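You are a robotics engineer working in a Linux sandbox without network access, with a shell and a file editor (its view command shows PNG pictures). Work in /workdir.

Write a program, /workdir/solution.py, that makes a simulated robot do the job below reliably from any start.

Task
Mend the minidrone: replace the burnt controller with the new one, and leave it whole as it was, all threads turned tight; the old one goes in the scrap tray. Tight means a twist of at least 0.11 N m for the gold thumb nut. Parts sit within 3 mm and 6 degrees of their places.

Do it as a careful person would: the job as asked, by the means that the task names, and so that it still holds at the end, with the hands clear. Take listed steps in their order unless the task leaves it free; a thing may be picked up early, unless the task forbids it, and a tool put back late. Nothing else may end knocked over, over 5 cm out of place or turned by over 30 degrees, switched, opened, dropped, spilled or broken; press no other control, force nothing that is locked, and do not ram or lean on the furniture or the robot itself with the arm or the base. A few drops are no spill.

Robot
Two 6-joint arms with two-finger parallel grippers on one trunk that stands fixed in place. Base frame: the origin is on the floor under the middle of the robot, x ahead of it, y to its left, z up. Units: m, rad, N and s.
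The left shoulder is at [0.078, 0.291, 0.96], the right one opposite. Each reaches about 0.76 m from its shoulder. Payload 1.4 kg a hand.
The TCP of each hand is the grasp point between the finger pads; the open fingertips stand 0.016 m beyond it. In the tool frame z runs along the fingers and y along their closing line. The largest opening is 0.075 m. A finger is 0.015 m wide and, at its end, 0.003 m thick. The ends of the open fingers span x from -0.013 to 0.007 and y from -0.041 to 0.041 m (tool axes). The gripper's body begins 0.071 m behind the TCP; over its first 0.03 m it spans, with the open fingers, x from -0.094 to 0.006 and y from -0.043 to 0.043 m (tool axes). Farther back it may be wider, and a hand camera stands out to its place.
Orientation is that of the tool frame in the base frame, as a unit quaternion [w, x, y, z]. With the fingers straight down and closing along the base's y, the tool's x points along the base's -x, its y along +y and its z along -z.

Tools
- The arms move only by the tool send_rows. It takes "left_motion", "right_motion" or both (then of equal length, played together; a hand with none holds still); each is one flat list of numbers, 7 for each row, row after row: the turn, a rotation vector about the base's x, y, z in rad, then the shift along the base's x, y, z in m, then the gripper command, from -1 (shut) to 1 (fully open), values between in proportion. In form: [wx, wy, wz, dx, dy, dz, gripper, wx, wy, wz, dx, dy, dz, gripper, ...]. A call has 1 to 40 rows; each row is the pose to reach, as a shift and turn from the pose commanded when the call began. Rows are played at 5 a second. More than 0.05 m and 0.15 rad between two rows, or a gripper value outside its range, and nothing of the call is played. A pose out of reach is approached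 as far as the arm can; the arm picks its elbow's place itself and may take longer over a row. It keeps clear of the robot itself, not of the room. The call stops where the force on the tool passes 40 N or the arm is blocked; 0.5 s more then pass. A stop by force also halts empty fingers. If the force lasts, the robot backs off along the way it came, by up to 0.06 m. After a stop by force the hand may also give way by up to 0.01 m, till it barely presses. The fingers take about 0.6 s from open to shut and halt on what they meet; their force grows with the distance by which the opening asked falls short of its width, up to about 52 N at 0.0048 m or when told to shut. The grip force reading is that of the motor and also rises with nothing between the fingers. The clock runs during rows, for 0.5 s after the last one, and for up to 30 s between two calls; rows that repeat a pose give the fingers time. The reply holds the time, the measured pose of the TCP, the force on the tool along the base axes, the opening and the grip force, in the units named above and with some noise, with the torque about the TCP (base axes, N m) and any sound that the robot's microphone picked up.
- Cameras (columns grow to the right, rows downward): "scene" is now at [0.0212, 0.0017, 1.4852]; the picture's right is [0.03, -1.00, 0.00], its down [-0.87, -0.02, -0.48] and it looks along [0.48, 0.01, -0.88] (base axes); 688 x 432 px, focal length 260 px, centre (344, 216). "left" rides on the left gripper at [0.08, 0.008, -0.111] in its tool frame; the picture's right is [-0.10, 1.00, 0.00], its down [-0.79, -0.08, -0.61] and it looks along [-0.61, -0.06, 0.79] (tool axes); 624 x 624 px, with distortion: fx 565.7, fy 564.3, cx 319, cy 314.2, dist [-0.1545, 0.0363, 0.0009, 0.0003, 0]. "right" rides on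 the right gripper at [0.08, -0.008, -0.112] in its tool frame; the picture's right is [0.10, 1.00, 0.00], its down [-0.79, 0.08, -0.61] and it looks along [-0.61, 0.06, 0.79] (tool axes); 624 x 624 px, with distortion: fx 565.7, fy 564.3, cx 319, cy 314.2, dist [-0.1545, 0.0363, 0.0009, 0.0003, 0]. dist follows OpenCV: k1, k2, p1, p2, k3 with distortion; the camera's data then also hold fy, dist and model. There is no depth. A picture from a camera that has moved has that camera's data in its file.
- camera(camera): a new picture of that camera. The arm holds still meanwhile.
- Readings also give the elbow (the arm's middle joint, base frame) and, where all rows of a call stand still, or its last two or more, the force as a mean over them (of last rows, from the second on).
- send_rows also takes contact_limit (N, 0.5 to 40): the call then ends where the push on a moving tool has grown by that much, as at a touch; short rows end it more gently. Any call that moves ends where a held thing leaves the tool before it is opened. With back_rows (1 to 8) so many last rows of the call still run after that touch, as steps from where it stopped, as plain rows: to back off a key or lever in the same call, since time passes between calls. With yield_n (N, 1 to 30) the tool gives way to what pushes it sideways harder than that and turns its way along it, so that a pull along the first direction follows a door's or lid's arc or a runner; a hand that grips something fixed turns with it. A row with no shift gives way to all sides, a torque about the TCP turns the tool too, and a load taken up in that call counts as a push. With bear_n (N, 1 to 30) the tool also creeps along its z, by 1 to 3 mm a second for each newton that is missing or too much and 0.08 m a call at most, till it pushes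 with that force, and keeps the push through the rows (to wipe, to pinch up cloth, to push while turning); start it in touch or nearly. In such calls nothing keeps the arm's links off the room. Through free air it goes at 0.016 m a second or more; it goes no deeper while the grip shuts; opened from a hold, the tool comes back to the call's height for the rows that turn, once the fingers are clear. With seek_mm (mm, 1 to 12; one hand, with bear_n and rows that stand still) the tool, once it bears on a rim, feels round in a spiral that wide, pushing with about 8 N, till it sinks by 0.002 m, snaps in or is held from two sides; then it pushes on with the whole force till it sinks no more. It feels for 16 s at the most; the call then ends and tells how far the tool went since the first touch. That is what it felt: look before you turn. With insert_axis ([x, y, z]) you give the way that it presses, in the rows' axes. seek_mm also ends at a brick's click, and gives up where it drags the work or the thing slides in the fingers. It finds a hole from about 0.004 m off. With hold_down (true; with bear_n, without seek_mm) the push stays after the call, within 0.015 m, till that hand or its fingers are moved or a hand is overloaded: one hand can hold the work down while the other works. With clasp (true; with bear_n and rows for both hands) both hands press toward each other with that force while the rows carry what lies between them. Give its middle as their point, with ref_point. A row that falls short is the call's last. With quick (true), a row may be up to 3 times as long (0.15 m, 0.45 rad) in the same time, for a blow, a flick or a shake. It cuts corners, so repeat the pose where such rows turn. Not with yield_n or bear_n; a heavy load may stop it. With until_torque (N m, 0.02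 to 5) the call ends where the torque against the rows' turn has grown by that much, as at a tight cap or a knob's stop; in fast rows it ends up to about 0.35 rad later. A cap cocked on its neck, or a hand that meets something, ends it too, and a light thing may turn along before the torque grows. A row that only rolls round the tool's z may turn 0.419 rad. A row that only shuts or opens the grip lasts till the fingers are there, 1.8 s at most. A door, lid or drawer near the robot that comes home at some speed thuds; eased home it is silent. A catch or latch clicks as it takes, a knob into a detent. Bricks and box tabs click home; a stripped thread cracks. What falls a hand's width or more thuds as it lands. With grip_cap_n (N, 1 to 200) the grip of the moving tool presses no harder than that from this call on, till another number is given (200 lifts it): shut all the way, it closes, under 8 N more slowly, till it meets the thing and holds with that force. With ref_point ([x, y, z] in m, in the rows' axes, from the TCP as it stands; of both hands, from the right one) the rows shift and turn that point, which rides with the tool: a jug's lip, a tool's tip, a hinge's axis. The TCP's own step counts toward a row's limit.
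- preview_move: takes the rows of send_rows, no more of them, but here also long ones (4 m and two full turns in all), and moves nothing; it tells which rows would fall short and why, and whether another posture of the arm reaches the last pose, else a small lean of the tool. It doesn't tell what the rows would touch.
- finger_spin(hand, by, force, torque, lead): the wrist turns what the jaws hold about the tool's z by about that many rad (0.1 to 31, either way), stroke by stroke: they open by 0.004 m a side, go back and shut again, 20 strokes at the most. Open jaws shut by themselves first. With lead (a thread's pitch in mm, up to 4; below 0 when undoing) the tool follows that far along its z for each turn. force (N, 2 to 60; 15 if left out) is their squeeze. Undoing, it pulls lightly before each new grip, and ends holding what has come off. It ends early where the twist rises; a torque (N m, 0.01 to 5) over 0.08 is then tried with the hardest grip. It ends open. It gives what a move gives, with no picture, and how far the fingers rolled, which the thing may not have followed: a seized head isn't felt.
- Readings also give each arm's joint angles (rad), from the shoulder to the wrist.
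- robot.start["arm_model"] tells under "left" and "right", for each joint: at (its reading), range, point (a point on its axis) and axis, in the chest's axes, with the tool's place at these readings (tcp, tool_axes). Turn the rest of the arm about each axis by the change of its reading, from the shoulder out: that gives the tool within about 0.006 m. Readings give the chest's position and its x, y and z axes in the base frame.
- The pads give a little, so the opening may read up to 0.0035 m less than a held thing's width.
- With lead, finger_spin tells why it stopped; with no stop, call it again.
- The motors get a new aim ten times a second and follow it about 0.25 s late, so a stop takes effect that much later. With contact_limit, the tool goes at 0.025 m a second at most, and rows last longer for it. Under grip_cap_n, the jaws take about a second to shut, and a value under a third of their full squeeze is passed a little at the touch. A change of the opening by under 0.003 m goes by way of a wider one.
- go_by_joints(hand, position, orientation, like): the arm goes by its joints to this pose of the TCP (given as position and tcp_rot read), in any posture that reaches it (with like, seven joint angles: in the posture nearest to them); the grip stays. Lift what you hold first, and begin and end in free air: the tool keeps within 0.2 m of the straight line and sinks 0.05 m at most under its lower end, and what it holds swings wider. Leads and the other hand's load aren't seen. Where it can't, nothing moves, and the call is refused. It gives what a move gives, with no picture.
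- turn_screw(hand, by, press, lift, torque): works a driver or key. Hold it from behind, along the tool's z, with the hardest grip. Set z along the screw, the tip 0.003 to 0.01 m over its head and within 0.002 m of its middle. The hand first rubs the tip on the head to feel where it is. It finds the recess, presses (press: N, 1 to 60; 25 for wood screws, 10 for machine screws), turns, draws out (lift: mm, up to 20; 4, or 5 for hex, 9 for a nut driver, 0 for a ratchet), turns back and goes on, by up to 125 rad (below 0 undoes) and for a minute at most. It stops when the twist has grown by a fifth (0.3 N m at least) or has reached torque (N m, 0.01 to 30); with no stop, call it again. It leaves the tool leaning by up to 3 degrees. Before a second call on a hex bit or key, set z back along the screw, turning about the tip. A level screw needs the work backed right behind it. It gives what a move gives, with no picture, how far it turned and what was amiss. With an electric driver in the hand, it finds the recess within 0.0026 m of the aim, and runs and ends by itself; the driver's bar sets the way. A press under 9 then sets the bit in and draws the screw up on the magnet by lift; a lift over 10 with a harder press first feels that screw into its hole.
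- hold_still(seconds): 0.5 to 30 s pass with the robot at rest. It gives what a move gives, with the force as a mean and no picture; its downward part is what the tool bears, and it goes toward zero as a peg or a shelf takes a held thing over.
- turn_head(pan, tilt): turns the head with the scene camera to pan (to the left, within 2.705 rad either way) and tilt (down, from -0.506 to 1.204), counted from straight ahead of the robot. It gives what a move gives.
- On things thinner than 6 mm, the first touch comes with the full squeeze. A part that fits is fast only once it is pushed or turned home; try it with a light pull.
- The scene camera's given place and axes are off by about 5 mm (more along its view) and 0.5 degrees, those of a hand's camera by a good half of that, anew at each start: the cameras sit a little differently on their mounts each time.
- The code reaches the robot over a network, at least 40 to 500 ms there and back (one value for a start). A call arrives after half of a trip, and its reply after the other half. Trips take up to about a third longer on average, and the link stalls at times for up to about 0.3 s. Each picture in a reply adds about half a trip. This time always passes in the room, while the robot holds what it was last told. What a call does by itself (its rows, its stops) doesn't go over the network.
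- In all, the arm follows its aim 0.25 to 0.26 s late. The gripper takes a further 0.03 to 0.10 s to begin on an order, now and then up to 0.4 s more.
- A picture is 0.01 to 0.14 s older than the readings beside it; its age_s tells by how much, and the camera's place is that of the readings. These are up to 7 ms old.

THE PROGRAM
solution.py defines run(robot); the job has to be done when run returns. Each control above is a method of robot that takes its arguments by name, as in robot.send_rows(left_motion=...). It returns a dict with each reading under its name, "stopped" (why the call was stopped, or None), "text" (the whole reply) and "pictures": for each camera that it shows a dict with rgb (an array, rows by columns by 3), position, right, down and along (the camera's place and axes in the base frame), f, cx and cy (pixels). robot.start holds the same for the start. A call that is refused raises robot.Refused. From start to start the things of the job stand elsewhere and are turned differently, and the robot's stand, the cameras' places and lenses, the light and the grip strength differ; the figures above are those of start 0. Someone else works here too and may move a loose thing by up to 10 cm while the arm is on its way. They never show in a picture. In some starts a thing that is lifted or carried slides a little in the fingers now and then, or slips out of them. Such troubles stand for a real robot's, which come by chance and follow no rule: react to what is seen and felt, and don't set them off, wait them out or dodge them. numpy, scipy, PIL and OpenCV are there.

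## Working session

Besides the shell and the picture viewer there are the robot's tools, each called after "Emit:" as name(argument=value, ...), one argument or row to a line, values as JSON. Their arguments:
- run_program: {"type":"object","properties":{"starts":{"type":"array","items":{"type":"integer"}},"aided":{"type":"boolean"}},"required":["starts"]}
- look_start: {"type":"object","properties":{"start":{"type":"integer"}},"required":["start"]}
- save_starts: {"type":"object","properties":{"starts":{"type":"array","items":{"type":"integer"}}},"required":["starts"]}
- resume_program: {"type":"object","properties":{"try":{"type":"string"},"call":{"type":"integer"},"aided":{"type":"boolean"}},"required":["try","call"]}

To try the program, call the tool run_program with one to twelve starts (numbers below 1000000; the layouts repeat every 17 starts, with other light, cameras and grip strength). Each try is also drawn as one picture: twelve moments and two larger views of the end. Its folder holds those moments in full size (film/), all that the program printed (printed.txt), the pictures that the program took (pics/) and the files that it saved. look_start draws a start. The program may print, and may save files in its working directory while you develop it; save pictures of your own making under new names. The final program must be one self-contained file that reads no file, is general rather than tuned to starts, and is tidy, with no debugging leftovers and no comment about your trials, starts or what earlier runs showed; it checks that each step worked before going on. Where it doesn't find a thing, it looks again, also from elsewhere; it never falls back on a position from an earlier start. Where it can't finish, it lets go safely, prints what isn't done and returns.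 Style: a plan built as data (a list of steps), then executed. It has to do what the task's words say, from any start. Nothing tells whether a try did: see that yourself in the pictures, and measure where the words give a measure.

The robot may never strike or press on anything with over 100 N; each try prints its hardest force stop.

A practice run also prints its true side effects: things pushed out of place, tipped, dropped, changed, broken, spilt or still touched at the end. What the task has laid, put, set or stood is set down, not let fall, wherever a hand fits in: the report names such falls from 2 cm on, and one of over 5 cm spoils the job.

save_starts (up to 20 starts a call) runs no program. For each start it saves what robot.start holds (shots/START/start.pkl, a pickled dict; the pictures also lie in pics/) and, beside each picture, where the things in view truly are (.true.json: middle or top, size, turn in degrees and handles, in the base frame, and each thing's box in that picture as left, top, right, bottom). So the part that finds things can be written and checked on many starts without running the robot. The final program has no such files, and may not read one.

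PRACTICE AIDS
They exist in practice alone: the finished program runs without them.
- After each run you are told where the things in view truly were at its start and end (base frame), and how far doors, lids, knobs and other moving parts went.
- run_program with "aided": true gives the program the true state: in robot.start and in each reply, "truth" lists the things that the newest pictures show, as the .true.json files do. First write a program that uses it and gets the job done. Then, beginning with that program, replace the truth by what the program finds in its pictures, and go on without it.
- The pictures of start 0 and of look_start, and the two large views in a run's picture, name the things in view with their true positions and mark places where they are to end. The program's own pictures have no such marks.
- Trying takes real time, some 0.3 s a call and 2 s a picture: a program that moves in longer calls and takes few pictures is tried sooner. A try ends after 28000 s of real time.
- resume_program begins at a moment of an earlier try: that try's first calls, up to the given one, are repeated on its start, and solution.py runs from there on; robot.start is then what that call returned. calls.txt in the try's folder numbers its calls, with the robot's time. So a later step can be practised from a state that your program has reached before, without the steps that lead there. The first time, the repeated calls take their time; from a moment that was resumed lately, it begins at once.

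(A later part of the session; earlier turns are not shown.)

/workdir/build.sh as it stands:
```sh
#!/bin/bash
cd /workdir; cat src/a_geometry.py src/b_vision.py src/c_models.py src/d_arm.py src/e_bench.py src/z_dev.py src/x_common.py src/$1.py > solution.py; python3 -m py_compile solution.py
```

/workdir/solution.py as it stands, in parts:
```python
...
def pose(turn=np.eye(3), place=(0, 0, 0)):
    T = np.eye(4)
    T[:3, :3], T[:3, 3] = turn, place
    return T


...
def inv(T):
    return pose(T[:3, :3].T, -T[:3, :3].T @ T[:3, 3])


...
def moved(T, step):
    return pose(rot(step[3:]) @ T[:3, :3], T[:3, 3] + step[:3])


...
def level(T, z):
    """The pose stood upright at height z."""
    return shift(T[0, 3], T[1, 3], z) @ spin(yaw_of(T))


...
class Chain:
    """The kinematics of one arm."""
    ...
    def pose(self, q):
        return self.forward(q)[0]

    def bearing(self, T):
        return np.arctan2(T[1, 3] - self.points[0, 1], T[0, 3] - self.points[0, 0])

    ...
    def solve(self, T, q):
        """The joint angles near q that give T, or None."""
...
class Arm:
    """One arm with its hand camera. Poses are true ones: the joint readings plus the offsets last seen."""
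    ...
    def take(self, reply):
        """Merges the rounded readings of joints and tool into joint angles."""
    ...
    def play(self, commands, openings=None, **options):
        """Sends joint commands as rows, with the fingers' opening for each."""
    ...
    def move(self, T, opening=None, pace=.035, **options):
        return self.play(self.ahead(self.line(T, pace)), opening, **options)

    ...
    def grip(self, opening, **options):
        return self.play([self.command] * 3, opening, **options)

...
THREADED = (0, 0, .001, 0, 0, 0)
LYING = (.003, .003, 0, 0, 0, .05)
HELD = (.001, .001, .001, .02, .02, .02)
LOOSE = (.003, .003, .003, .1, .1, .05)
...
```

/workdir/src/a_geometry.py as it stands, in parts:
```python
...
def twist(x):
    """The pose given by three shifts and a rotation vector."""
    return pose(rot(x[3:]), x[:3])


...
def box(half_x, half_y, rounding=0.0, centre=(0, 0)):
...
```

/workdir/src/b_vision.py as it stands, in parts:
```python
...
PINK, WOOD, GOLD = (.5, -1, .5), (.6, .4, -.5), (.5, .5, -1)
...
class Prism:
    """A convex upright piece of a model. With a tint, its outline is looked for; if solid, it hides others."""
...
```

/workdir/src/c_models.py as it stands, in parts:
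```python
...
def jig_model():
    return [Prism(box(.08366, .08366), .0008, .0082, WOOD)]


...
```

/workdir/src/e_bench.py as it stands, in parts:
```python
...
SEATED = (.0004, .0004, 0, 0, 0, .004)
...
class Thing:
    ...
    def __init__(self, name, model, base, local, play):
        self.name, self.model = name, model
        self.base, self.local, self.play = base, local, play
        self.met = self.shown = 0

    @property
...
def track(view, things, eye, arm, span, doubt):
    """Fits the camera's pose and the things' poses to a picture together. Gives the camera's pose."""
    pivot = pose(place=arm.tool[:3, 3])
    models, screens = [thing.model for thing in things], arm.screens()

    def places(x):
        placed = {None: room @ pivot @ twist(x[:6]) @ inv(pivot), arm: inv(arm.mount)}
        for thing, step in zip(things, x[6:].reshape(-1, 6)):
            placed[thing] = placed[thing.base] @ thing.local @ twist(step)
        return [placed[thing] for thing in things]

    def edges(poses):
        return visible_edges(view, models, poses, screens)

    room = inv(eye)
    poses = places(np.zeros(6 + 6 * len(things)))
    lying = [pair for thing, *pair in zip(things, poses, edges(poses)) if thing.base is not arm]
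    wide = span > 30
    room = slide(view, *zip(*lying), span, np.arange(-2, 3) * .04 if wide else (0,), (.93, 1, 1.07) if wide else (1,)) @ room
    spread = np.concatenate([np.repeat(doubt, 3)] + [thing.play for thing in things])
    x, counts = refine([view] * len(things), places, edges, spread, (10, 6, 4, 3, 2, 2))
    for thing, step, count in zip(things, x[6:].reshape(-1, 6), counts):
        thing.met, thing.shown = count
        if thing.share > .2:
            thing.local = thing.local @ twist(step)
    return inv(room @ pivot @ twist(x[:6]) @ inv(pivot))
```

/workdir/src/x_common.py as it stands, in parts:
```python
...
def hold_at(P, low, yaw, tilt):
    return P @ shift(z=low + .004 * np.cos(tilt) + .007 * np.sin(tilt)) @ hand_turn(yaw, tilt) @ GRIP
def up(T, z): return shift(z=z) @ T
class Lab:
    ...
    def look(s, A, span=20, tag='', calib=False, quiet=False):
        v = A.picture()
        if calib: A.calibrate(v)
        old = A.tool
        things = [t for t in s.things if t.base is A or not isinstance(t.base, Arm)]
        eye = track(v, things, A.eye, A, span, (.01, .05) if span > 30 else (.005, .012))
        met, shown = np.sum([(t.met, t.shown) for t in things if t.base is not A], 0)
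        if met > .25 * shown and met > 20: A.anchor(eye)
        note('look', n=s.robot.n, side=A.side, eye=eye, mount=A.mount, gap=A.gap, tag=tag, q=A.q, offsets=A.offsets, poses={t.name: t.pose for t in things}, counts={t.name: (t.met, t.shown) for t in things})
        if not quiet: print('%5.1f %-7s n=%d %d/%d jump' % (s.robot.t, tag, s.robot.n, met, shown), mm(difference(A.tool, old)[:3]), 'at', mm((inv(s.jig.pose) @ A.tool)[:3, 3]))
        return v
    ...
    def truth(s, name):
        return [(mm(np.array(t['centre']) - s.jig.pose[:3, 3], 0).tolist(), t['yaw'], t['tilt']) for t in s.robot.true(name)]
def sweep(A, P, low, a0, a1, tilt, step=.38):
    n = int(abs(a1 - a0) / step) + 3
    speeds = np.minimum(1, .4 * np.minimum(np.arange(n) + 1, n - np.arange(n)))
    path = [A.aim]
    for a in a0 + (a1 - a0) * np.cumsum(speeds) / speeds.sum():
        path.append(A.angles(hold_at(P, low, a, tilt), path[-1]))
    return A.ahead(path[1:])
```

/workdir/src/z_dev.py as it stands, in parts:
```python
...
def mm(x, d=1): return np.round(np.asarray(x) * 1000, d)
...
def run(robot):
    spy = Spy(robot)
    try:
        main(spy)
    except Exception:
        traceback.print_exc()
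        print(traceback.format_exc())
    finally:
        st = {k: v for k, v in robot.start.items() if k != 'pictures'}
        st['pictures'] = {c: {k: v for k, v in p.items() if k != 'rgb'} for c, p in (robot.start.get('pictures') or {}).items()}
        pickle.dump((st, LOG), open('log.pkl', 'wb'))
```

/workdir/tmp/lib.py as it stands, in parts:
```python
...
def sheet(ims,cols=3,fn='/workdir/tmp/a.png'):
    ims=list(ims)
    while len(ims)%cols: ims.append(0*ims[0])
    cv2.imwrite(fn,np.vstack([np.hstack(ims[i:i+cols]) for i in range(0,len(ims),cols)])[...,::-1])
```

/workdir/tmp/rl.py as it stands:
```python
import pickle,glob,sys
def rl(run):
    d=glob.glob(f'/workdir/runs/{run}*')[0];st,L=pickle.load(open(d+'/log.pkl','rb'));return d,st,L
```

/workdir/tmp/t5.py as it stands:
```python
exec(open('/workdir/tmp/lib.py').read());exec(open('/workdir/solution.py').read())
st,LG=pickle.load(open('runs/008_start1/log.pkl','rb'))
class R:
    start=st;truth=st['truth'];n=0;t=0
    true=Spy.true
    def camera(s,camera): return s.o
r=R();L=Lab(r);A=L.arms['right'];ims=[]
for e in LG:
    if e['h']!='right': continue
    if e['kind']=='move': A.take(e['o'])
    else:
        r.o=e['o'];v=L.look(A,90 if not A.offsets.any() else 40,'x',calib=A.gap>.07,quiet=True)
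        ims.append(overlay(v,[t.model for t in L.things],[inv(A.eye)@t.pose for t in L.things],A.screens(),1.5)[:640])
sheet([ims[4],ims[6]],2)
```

View /workdir/tmp/a.png

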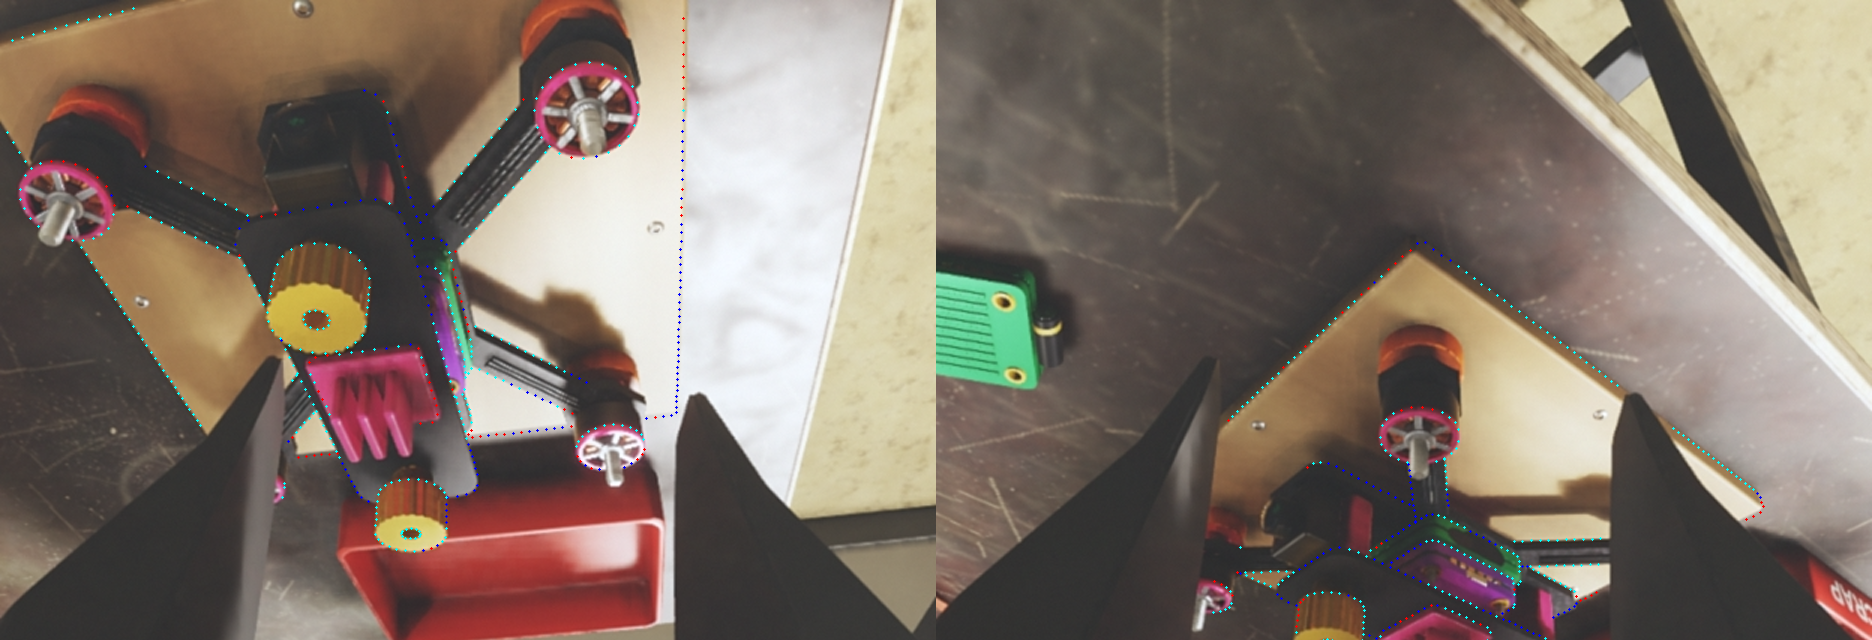

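```bash
cd /workdir; python3 - <<'E'
s=open('src/c_models.py').read()
s=s.replace("    return [Prism(box(.08366, .08366), .0008, .0082, WOOD)]","    return [Prism(box(.08366, .08366), bottom, .0083 if bottom > .008 else .0082, WOOD, spacing=.006) for bottom in (.0008, .0083)]")
open('src/c_models.py','w').write(s)
s=open('src/e_bench.py').read()
s=s.replace("        self.met = self.shown = 0\n","        self.seat = local\n        self.met = self.shown = 0\n")
s=s.replace("    def places(x):","    priors = [thing.seat if thing.play is SEATED else thing.local for thing in things]\n\n    def places(x):")
s=s.replace("""        for thing, step in zip(things, x[6:].reshape(-1, 6)):
            placed[thing] = placed[thing.base] @ thing.local @ twist(step)""","""        for thing, prior, step in zip(things, priors, x[6:].reshape(-1, 6)):
            placed[thing] = placed[thing.base] @ prior @ twist(step)""")
s=s.replace("""    for thing, step, count in zip(things, x[6:].reshape(-1, 6), counts):""","""    for thing, prior, step, count in zip(things, priors, x[6:].reshape(-1, 6), counts):""")
s=s.replace("thing.local = thing.local @ twist(step)","thing.local = prior @ twist(step)")
open('src/e_bench.py','w').write(s)
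E
./build.sh x3; sed -i 's/,quiet=True)/);print(mm(L.frame.local[:3,3]),mm(L.nuts[0].local[:3,3]))/' tmp/t5.py; python3 tmp/t5.py
```

```text
  0.0 x       n=0 453/611 jump [  0.2 -13.2  -2.4] at [-52.1 -54.  182.9]
[0.3 0.  0. ] [  0.  -42.   53.7]
  0.0 x       n=0 399/576 jump [-0.1  0.1 -1.9] at [-47.9 -51.1 128.6]
[0.4 0.1 0. ] [  0.  -42.   53.8]
  0.0 x       n=0 257/412 jump [ 0.9 -0.3 -1.6] at [-80.7 -74.9 110.5]
[0.4 0.  0. ] [  0.  -42.   53.9]
  0.0 x       n=0 286/451 jump [-0.7  0.7  2.6] at [-54.  -55.7 105.1]
[0.4 0.1 0. ] [  0. -42.  54.]
  0.0 x       n=0 351/532 jump [-2.   0.9  1.6] at [-33.1 -38.9 108.2]
[0.1 0.2 0. ] [  0.  -42.   54.1]
  0.0 x       n=0 341/457 jump [ 3.2 -0.6 -0.5] at [-28.7 -39.7 106.9]
[ 0.2 -0.1  0. ] [  0. -42.  54.]
  0.0 x       n=0 224/389 jump [ 0.4 -1.3 -4. ] at [-101.5  -94.4   91.9]
[0.3 0.  0. ] [  0.  -42.   53.9]
```

Emit:
run_program(
  starts=[1],
  aided=true,
)

```text
start 1: the program ran to its end; ended at 220 s after 133 calls; force stops 0; side effects: none; picture: runs/011_start1/film.png
truly, at the start (base frame, m): new controller middle [0.407, -0.203, 0.784], turned -63.0 degrees; purple flight board middle [0.384, -0.04, 0.82], turned -90.0 degrees; canopy plate middle [0.384, -0.04, 0.842], turned -90.0 degrees; gold thumb nut middle [0.384, 0.002, 0.844], turned -90.0 degrees; gold thumb nut middle [0.384, -0.082, 0.844], turned -90.0 degrees; burnt controller middle [0.384, -0.036, 0.811], turned -90.0 degrees; scrap tray top [0.371, 0.132, 0.784], turned 90.0 degrees; scrap tray middle [0.371, 0.132, 0.794], turned -90.0 degrees; minidrone frame middle [0.384, -0.04, 0.815], turned -90.0 degrees; orange left-turning propeller middle [0.576, -0.2, 0.783], turned -171.0 degrees; orange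 right-turning propeller middle [0.561, -0.342, 0.783], turned -134.0 degrees
truly, at the end (base frame, m): new controller middle [0.407, -0.203, 0.784], turned -63.0 degrees; purple flight board middle [0.383, -0.04, 0.82], turned -89.0 degrees; canopy plate middle [0.383, -0.04, 0.842], turned -90.0 degrees; gold thumb nut middle [0.383, 0.002, 0.844], turned -90.0 degrees; gold thumb nut middle [0.383, -0.082, 0.849], turned -22.0 degrees; burnt controller middle [0.383, -0.036, 0.811], turned -89.0 degrees; scrap tray top [0.371, 0.132, 0.784], turned 90.0 degrees; minidrone frame middle [0.383, -0.04, 0.815], turned -90.0 degrees; scrap tray middle [0.371, 0.132, 0.794], turned -90.0 degrees; orange left-turning propeller middle [0.576, -0.2, 0.783], turned -171.0 degrees
truly, parts that move: arm switch turns from -16 (shut) to 16 (open) degrees: -16 at the start, -16 to -16 on the way, -16 at the end
 224.1]
207.1 laid    n=122 51/582 jump [0. 0. 0.] at [-161.5  -43.6  208.8]
213.8 left    n=128 54/621 jump [0. 0. 0.] at [-161.3  -44.6  208.6]
nut1 [-112.5   45.9    0. ] 3.4297914505004883 46.0 [([-1.0, 42.0, 64.0], -90.0, 0), ([-1.0, -42.0, 69.0], -22.0, 0)] [([-1.0, 0.0, 62.0], -90.0, 0)] [([-1.0, 0.0, 40.0], -89.0, 0)] [([-1.0, 4.0, 31.0], -89.0, 0)]
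218.8 model   n=132 47/626 jump [0. 0. 0.] at [-138.   -49.4  195.6]
Traceback (most recent call last):
  File "solution.py", line 619, in run
    main(spy)
    ~~~~^^^^^
  File "solution.py", line 710, in main
    A.move(W @ spin(yy) @ shift(-back, 0, z) @ hand_turn(0, .2), WIDE); A.grip(WIDE); L.look(A, 40, 'model')
    ~~~~~~^^^^^^^^^^^^^^^^^^^^^^^^^^^^^^^^^^^^^^^^^^^^^^^^^^^^^^^^^^^^
  File "solution.py", line 486, in move
    return self.play(self.ahead(self.line(T, pace)), opening, **options)
           ~~~~~~~~~^^^^^^^^^^^^^^^^^^^^^^^^^^^^^^^^^^^^^^^^^^^^^^^^^^^^
  File "solution.py", line 459, in play
    reply = self.take(self.robot.send_rows(**{self.side + '_motion': motion}, **options))
                      ~~~~~~~~~~~~~~~~~~~~^^^^^^^^^^^^^^^^^^^^^^^^^^^^^^^^^^^^^^^^^^^^^^
  File "solution.py", line 606, in call
    o = f(**kw)
Refused: row 1 steps farther than a row can; nothing moved
Traceback (most recent call last):
  File "solution.py", line 619, in run
    main(spy)
    ~~~~^^^^^
  File "solution.py", line 710, in main
    A.move(W @ spin(yy) @ shift(-back, 0, z) @ hand_turn(0, .2), WIDE); A.grip(WIDE); L.look(A, 40, 'model')
    ~~~~~~^^^^^^^^^^^^^^^^^^^^^^^^^^^^^^^^^^^^^^^^^^^^^^^^^^^^^^^^^^^^
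  File "solution.py", line 486, in move
    return self.play(self.ahead(self.line(T, pace)), opening, **options)
           ~~~~~~~~~^^^^^^^^^^^^^^^^^^^^^^^^^^^^^^^^^^^^^^^^^^^^^^^^^^^^
  File "solution.py", line 459, in play
    reply = self.take(self.robot.send_rows(**{self.side + '_motion': motion}, **options))
                      ~~~~~~~~~~~~~~~~~~~~^^^^^^^^^^^^^^^^^^^^^^^^^^^^^^^^^^^^^^^^^^^^^^
  File "solution.py", line 606, in call
    o = f(**kw)
Refused: row 1 steps farther than a row can; nothing moved
```

```bash
cd /workdir; head -36 runs/011_start1/printed.txt | cut -c1-200; python3 - <<'E'
exec(open('/workdir/tmp/rl.py').read())
d,st,L=rl('011')
k=0
for e in L:
    if e['kind']=='call' and e['o']['stopped'] and k<6: print(e['n'],e['name'],e['o']['stopped'],e['o']['text'][-300:].split('head pan')[-1]);k+=1
E
```

```text
  7.5 survey  n=4 489/622 jump [  0.1 -13.3   0.2] at [-40.  -45.7 177.2]
 14.3 hover   n=7 257/341 jump [ 3.3  1.1 -0.1] at [  0.8 -37.3 105.5]
 19.1 servo above n=10 [-3.1 -1.9 -3.8 -7.2 13.8 -0.2]
 22.4 servo above n=12 [ 0.1  0.4  0.7  0.6 -1.  -1.8]
 24.6 n=14 rise -0.02 [-0.4  0.3 -0. ] ([1.0, -42.0, 64.0], -90.0, 0) 44 64
 32.2 n=16 rise 0.40 [ 0.5  2.4 -2.1] ([1.0, -42.0, 64.0], 106.0, 0) 40 61
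 39.5 n=18 rise 0.82 [ 1.2  1.  -1.1] ([1.0, -42.0, 65.0], -62.0, 0) 41 64
 47.0 n=20 rise 1.26 [ 0.3  0.5 -0.4] ([1.0, -43.0, 65.0], 130.0, 0) 45 67
 54.3 n=22 rise 1.75 [-0.5  0.1 -0.7] ([1.0, -42.0, 66.0], -35.0, 0) 44 63
 61.7 n=24 rise 2.19 [-0.6 -0.8 -0.8] ([1.0, -42.0, 66.0], 144.0, 0) 45 67
 69.2 n=26 rise 2.55 [-0.4  0.1 -0.3] ([1.0, -43.0, 66.0], -33.0, 0) 43 63
 76.7 n=28 rise 2.93 [-0.5  0.1 -0.8] ([1.0, -43.0, 67.0], 149.0, 0) 45 66
 84.2 n=30 rise 3.37 [ 0.3  1.  -0.4] ([1.0, -43.0, 67.0], -19.0, 0) 43 68
 91.4 n=32 rise 3.75 [ 0.1 -0.4 -0.7] ([1.0, -43.0, 68.0], 171.0, 0) 44 66
 98.9 n=34 rise 4.23 [ 0.   0.3 -0.8] ([1.0, -43.0, 68.0], 12.0, 0) 44 67
106.3 n=36 rise 4.65 [ 0.1 -0.6 -0.2] ([1.0, -42.0, 69.0], -170.0, 0) 43 65
113.7 n=38 rise 4.76 [-0.1 -0.5 -0.5] ([-1.0, -42.0, 69.0], -23.0, 0) 36 67
stopped in row 11 (right hand): the held thing left the tool; the commanded pose is now the measured one
117.6 n=40 rise 4.89 [7.  8.4 4.2] ([1.0, -43.0, 69.0], -25.0, 0) 41 136
121.8 pull    n=43 209/274 jump [4.5 1.3 0.4] at [ 15.6 -50.3  99.9]
   pulled [ -0.1 -41.   59.9] [-0.3 -0.4  0. ] [([-1.0, 42.0, 64.0], -90.0, 0), ([1.0, -42.0, 69.0], -22.0, 0)] [([1.0, 0.0, 35.0], -90.0, 0)] 0.0002
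125.2 n=46 rise 4.99 [ 16.  -15.7  15.8] ([1.0, -42.0, 69.0], -22.0, 0) 40 67
131.3 pull    n=49 176/264 jump [ 1.7 -7.1  0.7] at [-72.8 -72.   89.9]
   pulled [  0.1 -42.3  61.4] [-0.4  0.5  0. ] [([-1.0, 42.0, 64.0], -90.0, 0), ([-1.0, -42.0, 69.0], -22.0, 0)] [([-1.0, 0.0, 35.0], -90.0, 0)] 0.0
133.9 lifted  n=51 61/69 jump [ 2.1 -2.5 -2.1] at [-136.5  -76.8  131.4]
in hand [  9.4 -82.4  11.2] [([-1.0, 42.0, 64.0], -90.0, 0), ([-1.0, -42.0, 69.0], -22.0, 0)]
137.7 over    n=55 39/43 jump [ 2.5 -1.8  0.8] at [-136.5  -81.6   91. ]
140.6 laid    n=58 38/42 jump [ 0.1  0.  -1.5] at [-136.5  -81.6   89.3]
150.3 left    n=63 4/5 jump [0. 0. 0.] at [-146.7 -114.1  112.8]
nut0 [-57.4 -71.6   0. ] 0.0 0.0 [([-1.0, 42.0, 64.0], -90.0, 0), ([-1.0, -42.0, 69.0], -22.0, 0)] [([-1.0, 0.0, 62.0], -90.0, 0)] [([-1.0, 0.0, 40.0], -89.0, 0)] [([-1.0, 4.0, 31.0], -89.0, 0)]
154.3 hover   n=67 0/4 jump [0. 0. 0.] at [-146.9 -114.3  113.4]
159.2 servo above n=70 [ -139.9  -159.4    23.5   373.3 -1521.9 -2386.8]
161.7 servo above n=72 [ -104.4  -162.8    56.3   528.8  -968.8 -1705.8]
163.1 servo above n=74 [ -103.9  -163.4    56.2   530.1  -962.  -1707.1]
164.3 servo above n=76 [ -104.3  -164.5    54.9   533.7  -954.9 -1699.3]
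165.6 n=78 rise -0.01 [-104.4 -166.7   69.6] ([-1.0, 42.0, 64.0], -90.0, 0) 0 20
39 send_rows stopped in row 11 (right hand): the held thing left the tool; the commanded pose is now the measured one , tilt: [-0.15, 1.101]
stopped in row 11 (right hand): the held thing left the tool; the commanded pose is now the measured one
130 send_rows stopped in row 7 (right hand): the arm was blocked (arm near the robot's body); the commanded pose is now the measured one , tilt: [-0.15, 1.101]
stops so far: 1
stopped in row 7 (right hand): the arm was blocked (arm near the robot's body); the commanded pose is now the measured one
```

```bash
cd /workdir; cat >> tmp/lib.py <<'E'
from PIL import Image
def looks(run):
    d,st,L=rl(run);out={};files={c:sorted(glob.glob(d+f'/pics/*_{c}.png'))[1:] for c in('left','right','scene')};cnt={c:0 for c in files}
    for e in L:
        if e['kind']=='call':
            for c,p in e['o']['pictures'].items():
                out[e['n']]=dict(file=files[c][cnt[c]] if cnt[c]<len(files[c]) else None,meta=p,truth=e['o'].get('truth'));cnt[c]+=1
        elif e['kind']=='look': out[e['n']].update(e)
    return out
def pic(o): return dict(o['meta'],rgb=np.array(Image.open(o['file']).convert('RGB')))
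def crop(o,box=(0,0,624,624),scale=1,gain=1):
    l,t,r,b=box;im=pic(o)['rgb'][t:b,l:r];im=np.clip(im*float(gain),0,255).astype(np.uint8);im=cv2.resize(im,None,fx=scale,fy=scale,interpolation=cv2.INTER_CUBIC)
    cv2.putText(im,'%s %s'%(o.get('n'),o.get('tag')),(4,14),0,.5,(255,255,0));return im
E
python3 - <<'E'
exec(open('/workdir/tmp/lib.py').read())
K=looks('011');sheet([crop(K[n],(200,190,440,400),2.5,1.3) for n in (14,36,38,40,43,46)])
d,st,L=rl('011')
for e in L:
    if e['kind']=='call' and e['n'] in(35,37,39,42): o=e['o'];print(e['n'],o['time_s'],o['right_finger_gap'],o['right_wrist_force'],o['right_ft_torque'],o['right_joint angles'],len(e['kw']['right_motion'])//7)
E
```

```text
35 106.3 0.0341 [-4.2, -4.4, -0.5] [0.05, -0.05, 0.05] [0.637, 0.492, 0.0, 1.646, 0.988, 1.829, 1.73] 27
37 113.7 0.0341 [-2.9, -4.2, -0.5] [0.05, -0.02, 0.09] [0.639, 0.487, 0.0, 1.653, 0.983, 1.827, 1.735] 27
39 117.6 0.0002 [3.7, 2.9, 1.3] [0.01, 0.07, 0.03] [0.621, 0.414, 0.0, 1.751, 0.639, 1.389, -0.635] 27
42 121.8 0.0002 [-1.2, -0.7, -0.9] [0.09, -0.03, 0.02] [0.621, 0.436, 0.0, 1.66, 1.012, 1.894, 2.042] 4
```

View /workdir/tmp/a.png

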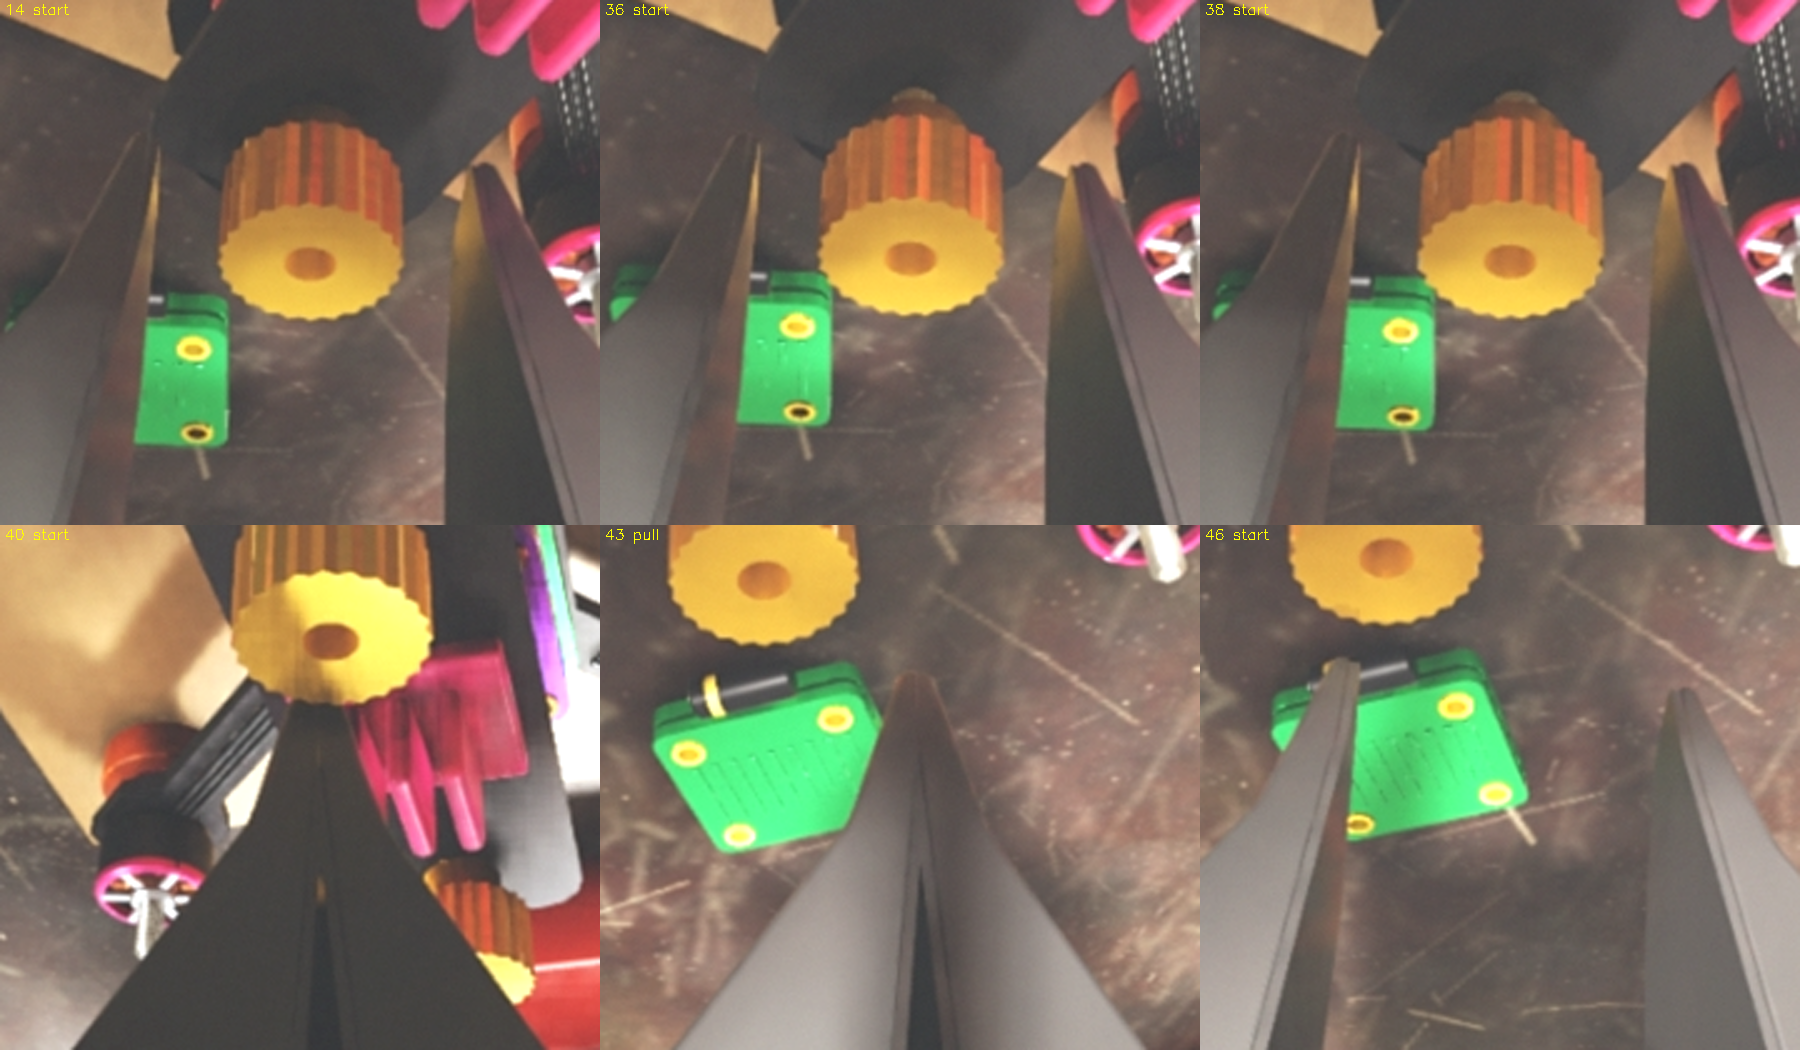

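```bash
cd /workdir; cat >> src/z_dev.py <<'E'
PLAYS = 'FIXED SEATED THREADED LYING HELD LOOSE'.split()
def snapshot(job):
    nm = lambda b: None if b is None else b.side if isinstance(b, Arm) else b.name
    return pickle.loads(pickle.dumps(dict(
        arms={h: {k: v for k, v in a.__dict__.items() if k not in ('robot', 'chain', 'finger_views') and isinstance(v, (np.ndarray, float, int, str, tuple, np.floating))} for h, a in job.arms.items()},
        things=[dict(name=t.name, base=nm(t.base), local=t.local, seat=t.seat, play=([p for p in PLAYS if globals()[p] is t.play] or [t.play])[0]) for t in job.things])))
def restore(job, S):
    by = {t.name: t for t in job.things}; by.update(job.arms); by[None] = None
    for h, d in S['arms'].items(): job.arms[h].__dict__.update(d)
    for d in S['things']:
        t = by[d['name']]; t.base = by[d['base']]; t.local = d['local']; t.seat = d['seat']; t.play = globals()[d['play']] if isinstance(d['play'], str) else d['play']
def resumed(spy):
    import base64, zlib
    st, S, n = pickle.loads(zlib.decompress(base64.b64decode(RESUME)))
    for p in st['pictures'].values(): p['rgb'] = np.zeros((8, 8, 3))
    spy.start = st; spy.n = n; spy.truth = st.get('truth')
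    return S
E
sed -i "s/poses={t.name: t.pose for t in things},/state=snapshot(s), poses={t.name: t.pose for t in things},/" src/x_common.py
sed -i "s/st = {k: v for k, v in robot.start.items()/st = {k: v for k, v in spy.start.items()/; s/in (robot.start.get('pictures') or {})/in (spy.start.get('pictures') or {})/" src/z_dev.py
cat > tmp/resume.py <<'E'
exec(open('/workdir/tmp/rl.py').read());import base64,zlib
d,st,L=rl(sys.argv[1]);n=int(sys.argv[2])
e=[e for e in L if e.get('n')==n and 'state' in e][-1]
open('/workdir/solution.py','a').write('\nRESUME = %r\n'%base64.b64encode(zlib.compress(pickle.dumps((st,e['state'],n)))))
E
cat > tmp/fix011.py <<'E'
exec(open('/workdir/tmp/lib.py').read())
d,st,L=rl('011');cmd={}
for h in('left','right'):
    k=Chain(st,h);cmd[h]=k.pose(k.rest)
for p in st['pictures'].values(): p['rgb']=np.zeros((8,8,3))
class R: start=st
A={h:Arm(R,h) for h in cmd};cmd={h:A[h].chain.pose(A[h].q) for h in cmd}
for e in L:
    if e['kind']=='call' and e['name']=='send_rows':
        for h in cmd:
            A[h].take(e['o'])
            if h+'_motion' in e['kw']: r=np.array(e['kw'][h+'_motion'][-7:]);cmd[h]=moved(cmd[h],np.r_[r[3:6],r[:3]])
    if e['kind']=='look' and e['n']<=38:
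        P=e['poses'];arms={h:dict(q=A[h].q,aim=A[h].q,command=A[h].chain.solve(cmd[h],A[h].q),gap=A[h].gap,opening=A[h].gap) for h in cmd}
        arms['right'].update(offsets=e['offsets'],mount=e['mount'])
        th=[dict(name=n,base='frame',local=inv(P['frame'])@P[n],seat=None,play='THREADED') for n in('nut0','nut1')]
        e['state']=dict(arms=arms,things=th)
for p in st['pictures'].values(): del p['rgb']
pickle.dump((st,L),open(d+'/log.pkl','wb'))
E
python3 tmp/fix011.py
cat > src/x4.py <<'E'
def main(robot):
    S = resumed(robot); L = Lab(robot); restore(L, S); A = L.arms['right']; W = L.jig.pose
    tilt = .26; nut = L.nuts[0]
    az = A.chain.bearing(nut.pose); a0, a1 = az - 1.75, az + 1.75
    def rep(tag, o):
        nut.play = (.002, .002, .004, 0, 0, 0); L.look(A, tag=tag, quiet=True)
        print(tag, o['stopped'], 'F', o['right_wrist_force'], o['right_ft_torque'], 'nut', mm(nut.local[:3, 3]), 'tool', mm((inv(W) @ A.tool)[:3, 3]), L.truth('nut')[-1], L.truth('frame'), A.gap, 'lag', mm(A.command - A.q, 0))
    P = level(nut.pose, nut.pose[2, 3])
    rep('shut', A.grip(0., grip_cap_n=30))
    for i in range(7):
        rep('turn', A.play(sweep(A, P, .008, a0 + .5 * i, a0 + .5 * i + .5, tilt, .13)))
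        if i >= 4: break
    for z in (.003, .006, .009, .012):
        rep('pull', A.move(up(hold_at(P, .008, a0 + .5 * i + .5, tilt), z), pace=.003))
        if nut.local[2, 3] > .063: break
E
./build.sh x4; python3 tmp/resume.py 011 36
```

```text
(no output)
```

Emit:
resume_program(
  try="011_start1",
  call=36,
  aided=true,
)

```text
start 1: the program ran to its end; ended at 127 s after 20 calls; force stops 0; side effects: mend nut1 is still touched; picture: runs/012_start1/film.png
truly, at the start (base frame, m): new controller middle [0.407, -0.203, 0.784], turned -63.0 degrees; purple flight board middle [0.384, -0.04, 0.82], turned -90.0 degrees; canopy plate middle [0.384, -0.04, 0.842], turned -90.0 degrees; gold thumb nut middle [0.384, 0.002, 0.844], turned -90.0 degrees; gold thumb nut middle [0.384, -0.082, 0.844], turned -90.0 degrees; burnt controller middle [0.384, -0.036, 0.811], turned -90.0 degrees; scrap tray top [0.371, 0.132, 0.784], turned 90.0 degrees; scrap tray middle [0.371, 0.132, 0.794], turned -90.0 degrees; minidrone frame middle [0.384, -0.04, 0.815], turned -90.0 degrees; orange left-turning propeller middle [0.576, -0.2, 0.783], turned -171.0 degrees; orange right-turning propeller middle [0.561, -0.342, 0.783], turned -134.0 degrees
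truly, at the end (base frame, m): new controller middle [0.407, -0.203, 0.784], turned -63.0 degrees; purple flight board middle [0.384, -0.041, 0.82], turned -90.0 degrees; canopy plate middle [0.384, -0.04, 0.842], turned -90.0 degrees; gold thumb nut middle [0.384, 0.002, 0.844], turned -90.0 degrees; gold thumb nut middle [0.384, -0.083, 0.858], turned -34.0 degrees; burnt controller middle [0.384, -0.036, 0.811], turned -90.0 degrees; scrap tray top [0.371, 0.132, 0.784], turned 90.0 degrees; minidrone frame middle [0.384, -0.04, 0.815], turned -90.0 degrees; scrap tray middle [0.371, 0.132, 0.794], turned -90.0 degrees; orange left-turning propeller middle [0.576, -0.2, 0.783], turned -171.0 degrees; white parts tray middle [0.726, -0.076, 0.797], turned 92.0 degrees; green left-turning propeller middle [0.665, -0.291, 0.783], turned 152.0 degrees; red screwdriver middle [0.701, 0.014, 0.792], turned 175.0 degrees; steel tweezers middle [0.772, 0.079, 0.782], turned 96.0 degrees; arm switch middle [0.775, -0.279, 0.854], turned to -16.0 degrees (shut -16.0, open 16.0); drone transmitter middle [0.794, -0.22, 0.799], turned 93.0 degrees
truly, parts that move: arm switch turns from -16 (shut) to 16 (open) degrees: -16 at the start, -16 to -16 on the way, -16 at the end; beeper switch turns from -16 (shut) to 16 (open) degrees: -16 at the start, -16 to -16 on the way, -16 at the end; roll stick turns from 0 (shut) to 22 (open) degrees: -0 at the start, -0 to -0 on the way, -0 at the end
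shut None F [-3.7, -4.5, 0.3] [0.11, -0.03, 0.04] nut [ -0.4 -41.5  59.2] tool [ -1.5 -39.   84. ] ([1.0, -42.0, 69.0], -170.0, 0) [([1.0, 0.0, 35.0], -90.0, 0)] 0.0187 lag [  7.  19. -12.  12.   6.  17.]
turn None F [4.0, 1.9, 0.3] [-0.03, 0.04, -0.07] nut [ -0.3 -41.7  59.2] tool [ -3.8 -39.   84.2] ([1.0, -42.0, 69.0], -149.0, 0) [([1.0, 0.0, 35.0], -90.0, 0)] 0.0181 lag [  4. -20.  12. -10. -19. -23.]
turn None F [4.8, 3.4, 0.8] [-0.15, 0.12, -0.09] nut [  0.1 -42.   58.9] tool [ -5.4 -41.5  84.3] ([1.0, -42.0, 69.0], -120.0, 0) [([1.0, 0.0, 35.0], -90.0, 0)] 0.0181 lag [ -5. -21.  10. -13. -25. -19.]
turn None F [2.9, 3.7, -0.2] [-0.01, -0.02, -0.15] nut [  0.1 -41.9  58.8] tool [ -4.9 -43.8  84.3] ([1.0, -42.0, 69.0], -92.0, 0) [([1.0, 0.0, 35.0], -90.0, 0)] 0.0181 lag [ -6. -27.  17. -21. -20. -23.]
turn None F [-1.2, 0.1, -1.3] [0.02, -0.06, -0.09] nut [ -0.4 -42.4  59.2] tool [ -3.9 -46.   84.3] ([-1.0, -42.0, 69.0], -63.0, 0) [([1.0, 0.0, 35.0], -90.0, 0)] 0.0178 lag [ -6. -10. -12.  24. -16. -23.]
turn None F [-5.2, -1.7, 0.3] [0.02, 0.0, -0.06] nut [  0.3 -42.9  59.7] tool [ -0.7 -46.8  84.3] ([1.0, -42.0, 69.0], -35.0, 0) [([1.0, 0.0, 35.0], -90.0, 0)] 0.0178 lag [ -6.  26. -15.  19. -14. -19.]
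pull None F [-3.6, -1.9, -1.0] [0.02, -0.05, -0.08] nut [ -0.4 -43.2  59.7] tool [ -1.4 -47.3  84.4] ([1.0, -43.0, 69.0], -34.0, 0) [([1.0, 0.0, 35.0], -90.0, 0)] 0.0178 lag [ -4.  17. -17.  17. -14.  -7.]
pull None F [-2.9, -1.4, -0.9] [0.04, -0.08, -0.03] nut [ -0.1 -43.4  61.2] tool [ -1.  -47.3  85.9] ([1.0, -43.0, 70.0], -34.0, 0) [([1.0, 0.0, 35.0], -90.0, 0)] 0.0178 lag [ -5.   5. -20.  21. -14.  -1.]
pull None F [-0.1, -0.4, -3.6] [0.05, -0.07, 0.01] nut [ -1.9 -44.5  61.8] tool [ -2.7 -48.4  86.5] ([-2.0, -44.0, 71.0], -34.0, 1) [([1.0, 0.0, 35.0], -90.0, 0)] 0.0178 lag [ -1. -29. -18.  14.  -7.   8.]
pull None F [-0.3, -0.2, -2.2] [0.02, -0.06, 0.07] nut [ -1.9 -44.5  61.8] tool [ -1.4 -47.6  93.3] ([1.0, -43.0, 78.0], -34.0, 0) [([1.0, 0.0, 35.0], -90.0, 0)] 0.0178 lag [  1. -27. -25.  25.  -3.  11.]
```

```bash
cd /workdir; python3 - <<'E'
s=open('src/x4.py').read()
s=s[:s.index("    for i in range(7)")]+'''    for z in (.005, .008):
        rep('pull', A.move(up(hold_at(P, .008, a0, tilt), z), pace=.003))
    P = up(P, z)
    for i in range(9):
        rep('turn', A.play(sweep(A, P, .008, a0 + .35 * i, a0 + .35 * i + .35, tilt, .2)))
        if nut.local[2, 3] > .0615: break
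'''
open('src/x4b.py','w').write(s)
E
./build.sh x4b; python3 tmp/resume.py 011 36
```

```text
(no output)
```

Emit:
resume_program(
  try="011_start1",
  call=36,
  aided=true,
)

```text
start 1: the program ran to its end; ended at 124 s after 18 calls; force stops 0; side effects: mend nut1 is still touched; picture: runs/013_start1/film.png
truly, at the start (base frame, m): new controller middle [0.407, -0.203, 0.784], turned -63.0 degrees; purple flight board middle [0.384, -0.04, 0.82], turned -90.0 degrees; canopy plate middle [0.384, -0.04, 0.842], turned -90.0 degrees; gold thumb nut middle [0.384, 0.002, 0.844], turned -90.0 degrees; gold thumb nut middle [0.384, -0.082, 0.844], turned -90.0 degrees; burnt controller middle [0.384, -0.036, 0.811], turned -90.0 degrees; scrap tray top [0.371, 0.132, 0.784], turned 90.0 degrees; scrap tray middle [0.371, 0.132, 0.794], turned -90.0 degrees; minidrone frame middle [0.384, -0.04, 0.815], turned -90.0 degrees; orange left-turning propeller middle [0.576, -0.2, 0.783], turned -171.0 degrees; orange right-turning propeller middle [0.561, -0.342, 0.783], turned -134.0 degrees
truly, at the end (base frame, m): new controller middle [0.407, -0.203, 0.784], turned -63.0 degrees; purple flight board middle [0.384, -0.04, 0.82], turned -90.0 degrees; canopy plate middle [0.384, -0.04, 0.842], turned -90.0 degrees; gold thumb nut middle [0.383, 0.002, 0.844], turned -90.0 degrees; gold thumb nut middle [0.383, -0.083, 0.855], turned -56.0 degrees; burnt controller middle [0.383, -0.036, 0.811], turned -90.0 degrees; scrap tray top [0.371, 0.132, 0.784], turned 90.0 degrees; minidrone frame middle [0.384, -0.04, 0.815], turned -90.0 degrees; scrap tray middle [0.371, 0.132, 0.794], turned -90.0 degrees; orange left-turning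 propeller middle [0.576, -0.2, 0.783], turned -171.0 degrees; white parts tray middle [0.726, -0.076, 0.797], turned 92.0 degrees; red screwdriver middle [0.701, 0.014, 0.792], turned 175.0 degrees; steel tweezers middle [0.772, 0.079, 0.782], turned 96.0 degrees; drone transmitter middle [0.794, -0.22, 0.799], turned 93.0 degrees
truly, parts that move: arm switch turns from -16 (shut) to 16 (open) degrees: -16 at the start, -16 to -16 on the way, -16 at the end; beeper switch turns from -16 (shut) to 16 (open) degrees: -16 at the start, -16 to -16 on the way, -16 at the end; transmitter model wheel turns from 0 (shut) to 360 (open) degrees: -0 at the start, -0 to -0 on the way, -0 at the end; roll stick turns from 0 (shut) to 22 (open) degrees: -0 at the start, -0 to -0 on the way, -0 at the end
shut None F [-3.7, -4.5, 0.3] [0.11, -0.03, 0.04] nut [ -0.5 -41.4  59.3] tool [ -1.4 -39.   84. ] ([1.0, -42.0, 69.0], -170.0, 0) [([1.0, 0.0, 35.0], -90.0, 0)] 0.0187 lag [  7.  19. -12.  12.   6.  17.]
pull None F [-2.5, -4.3, -2.5] [0.11, -0.08, 0.0] nut [ -0.5 -41.3  59.5] tool [ -1.5 -38.8  84.1] ([1.0, -42.0, 69.0], -170.0, 0) [([1.0, 0.0, 35.0], -90.0, 0)] 0.0187 lag [  9.  -5. -19.  22.   1.   4.]
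pull None F [-2.1, -1.7, -4.5] [-0.02, -0.04, -0.01] nut [ -2.  -40.4  61.9] tool [ -2.2 -38.2  86.5] ([-1.0, -41.0, 71.0], -170.0, 1) [([-1.0, 0.0, 36.0], -90.0, 1)] 0.0187 lag [  6. -20. -18.  21.   2.   1.]
turn None F [4.9, 3.5, -1.7] [-0.01, 0.01, -0.06] nut [ -2.6 -40.5  61.3] tool [ -4.4 -38.7  85.1] ([-1.0, -41.0, 71.0], -157.0, 1) [([-1.0, 0.0, 36.0], -90.0, 1)] 0.0179 lag [  6. -36.   6.  -0.   3. -24.]
turn None F [4.5, 5.4, -1.5] [-0.1, -0.01, -0.12] nut [ -1.4 -41.2  60.5] tool [ -4.3 -40.1  85. ] ([-1.0, -41.0, 71.0], -136.0, 1) [([-1.0, 0.0, 36.0], -90.0, 1)] 0.0179 lag [ -5. -40.   8.  -7. -21. -20.]
turn None F [5.0, 4.9, -1.7] [-0.11, -0.01, -0.06] nut [ -0.9 -41.9  59.9] tool [ -5.  -42.   84.7] ([-1.0, -42.0, 71.0], -117.0, 1) [([-1.0, 0.0, 36.0], -90.0, 1)] 0.0179 lag [ -8. -40.   8.  -6. -22. -22.]
turn None F [5.0, 4.6, -2.7] [-0.14, 0.02, -0.07] nut [ -1.2 -42.4  59.9] tool [ -4.5 -43.4  84.2] ([-2.0, -42.0, 71.0], -96.0, 2) [([-1.0, 0.0, 37.0], -90.0, 2)] 0.0179 lag [ -5. -41.   6.  -4. -18. -22.]
turn None F [3.3, 3.8, -0.2] [-0.04, 0.05, -0.05] nut [ -1.2 -42.4  59.9] tool [ -6.  -44.4  93.5] ([-2.0, -42.0, 78.0], -76.0, 3) [([1.0, 0.0, 35.0], -90.0, 0)] 0.0179 lag [ -7. -26.  12. -12. -20. -21.]
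turn None F [-5.6, -2.0, -0.2] [-0.01, -0.04, -0.06] nut [ -0.6 -43.2  64.7] tool [ -3.8 -47.   90. ] ([-1.0, -43.0, 75.0], -57.0, 1) [([1.0, 0.0, 35.0], -90.0, 0)] 0.0179 lag [ -7.  22. -19.  18. -19. -22.]
```

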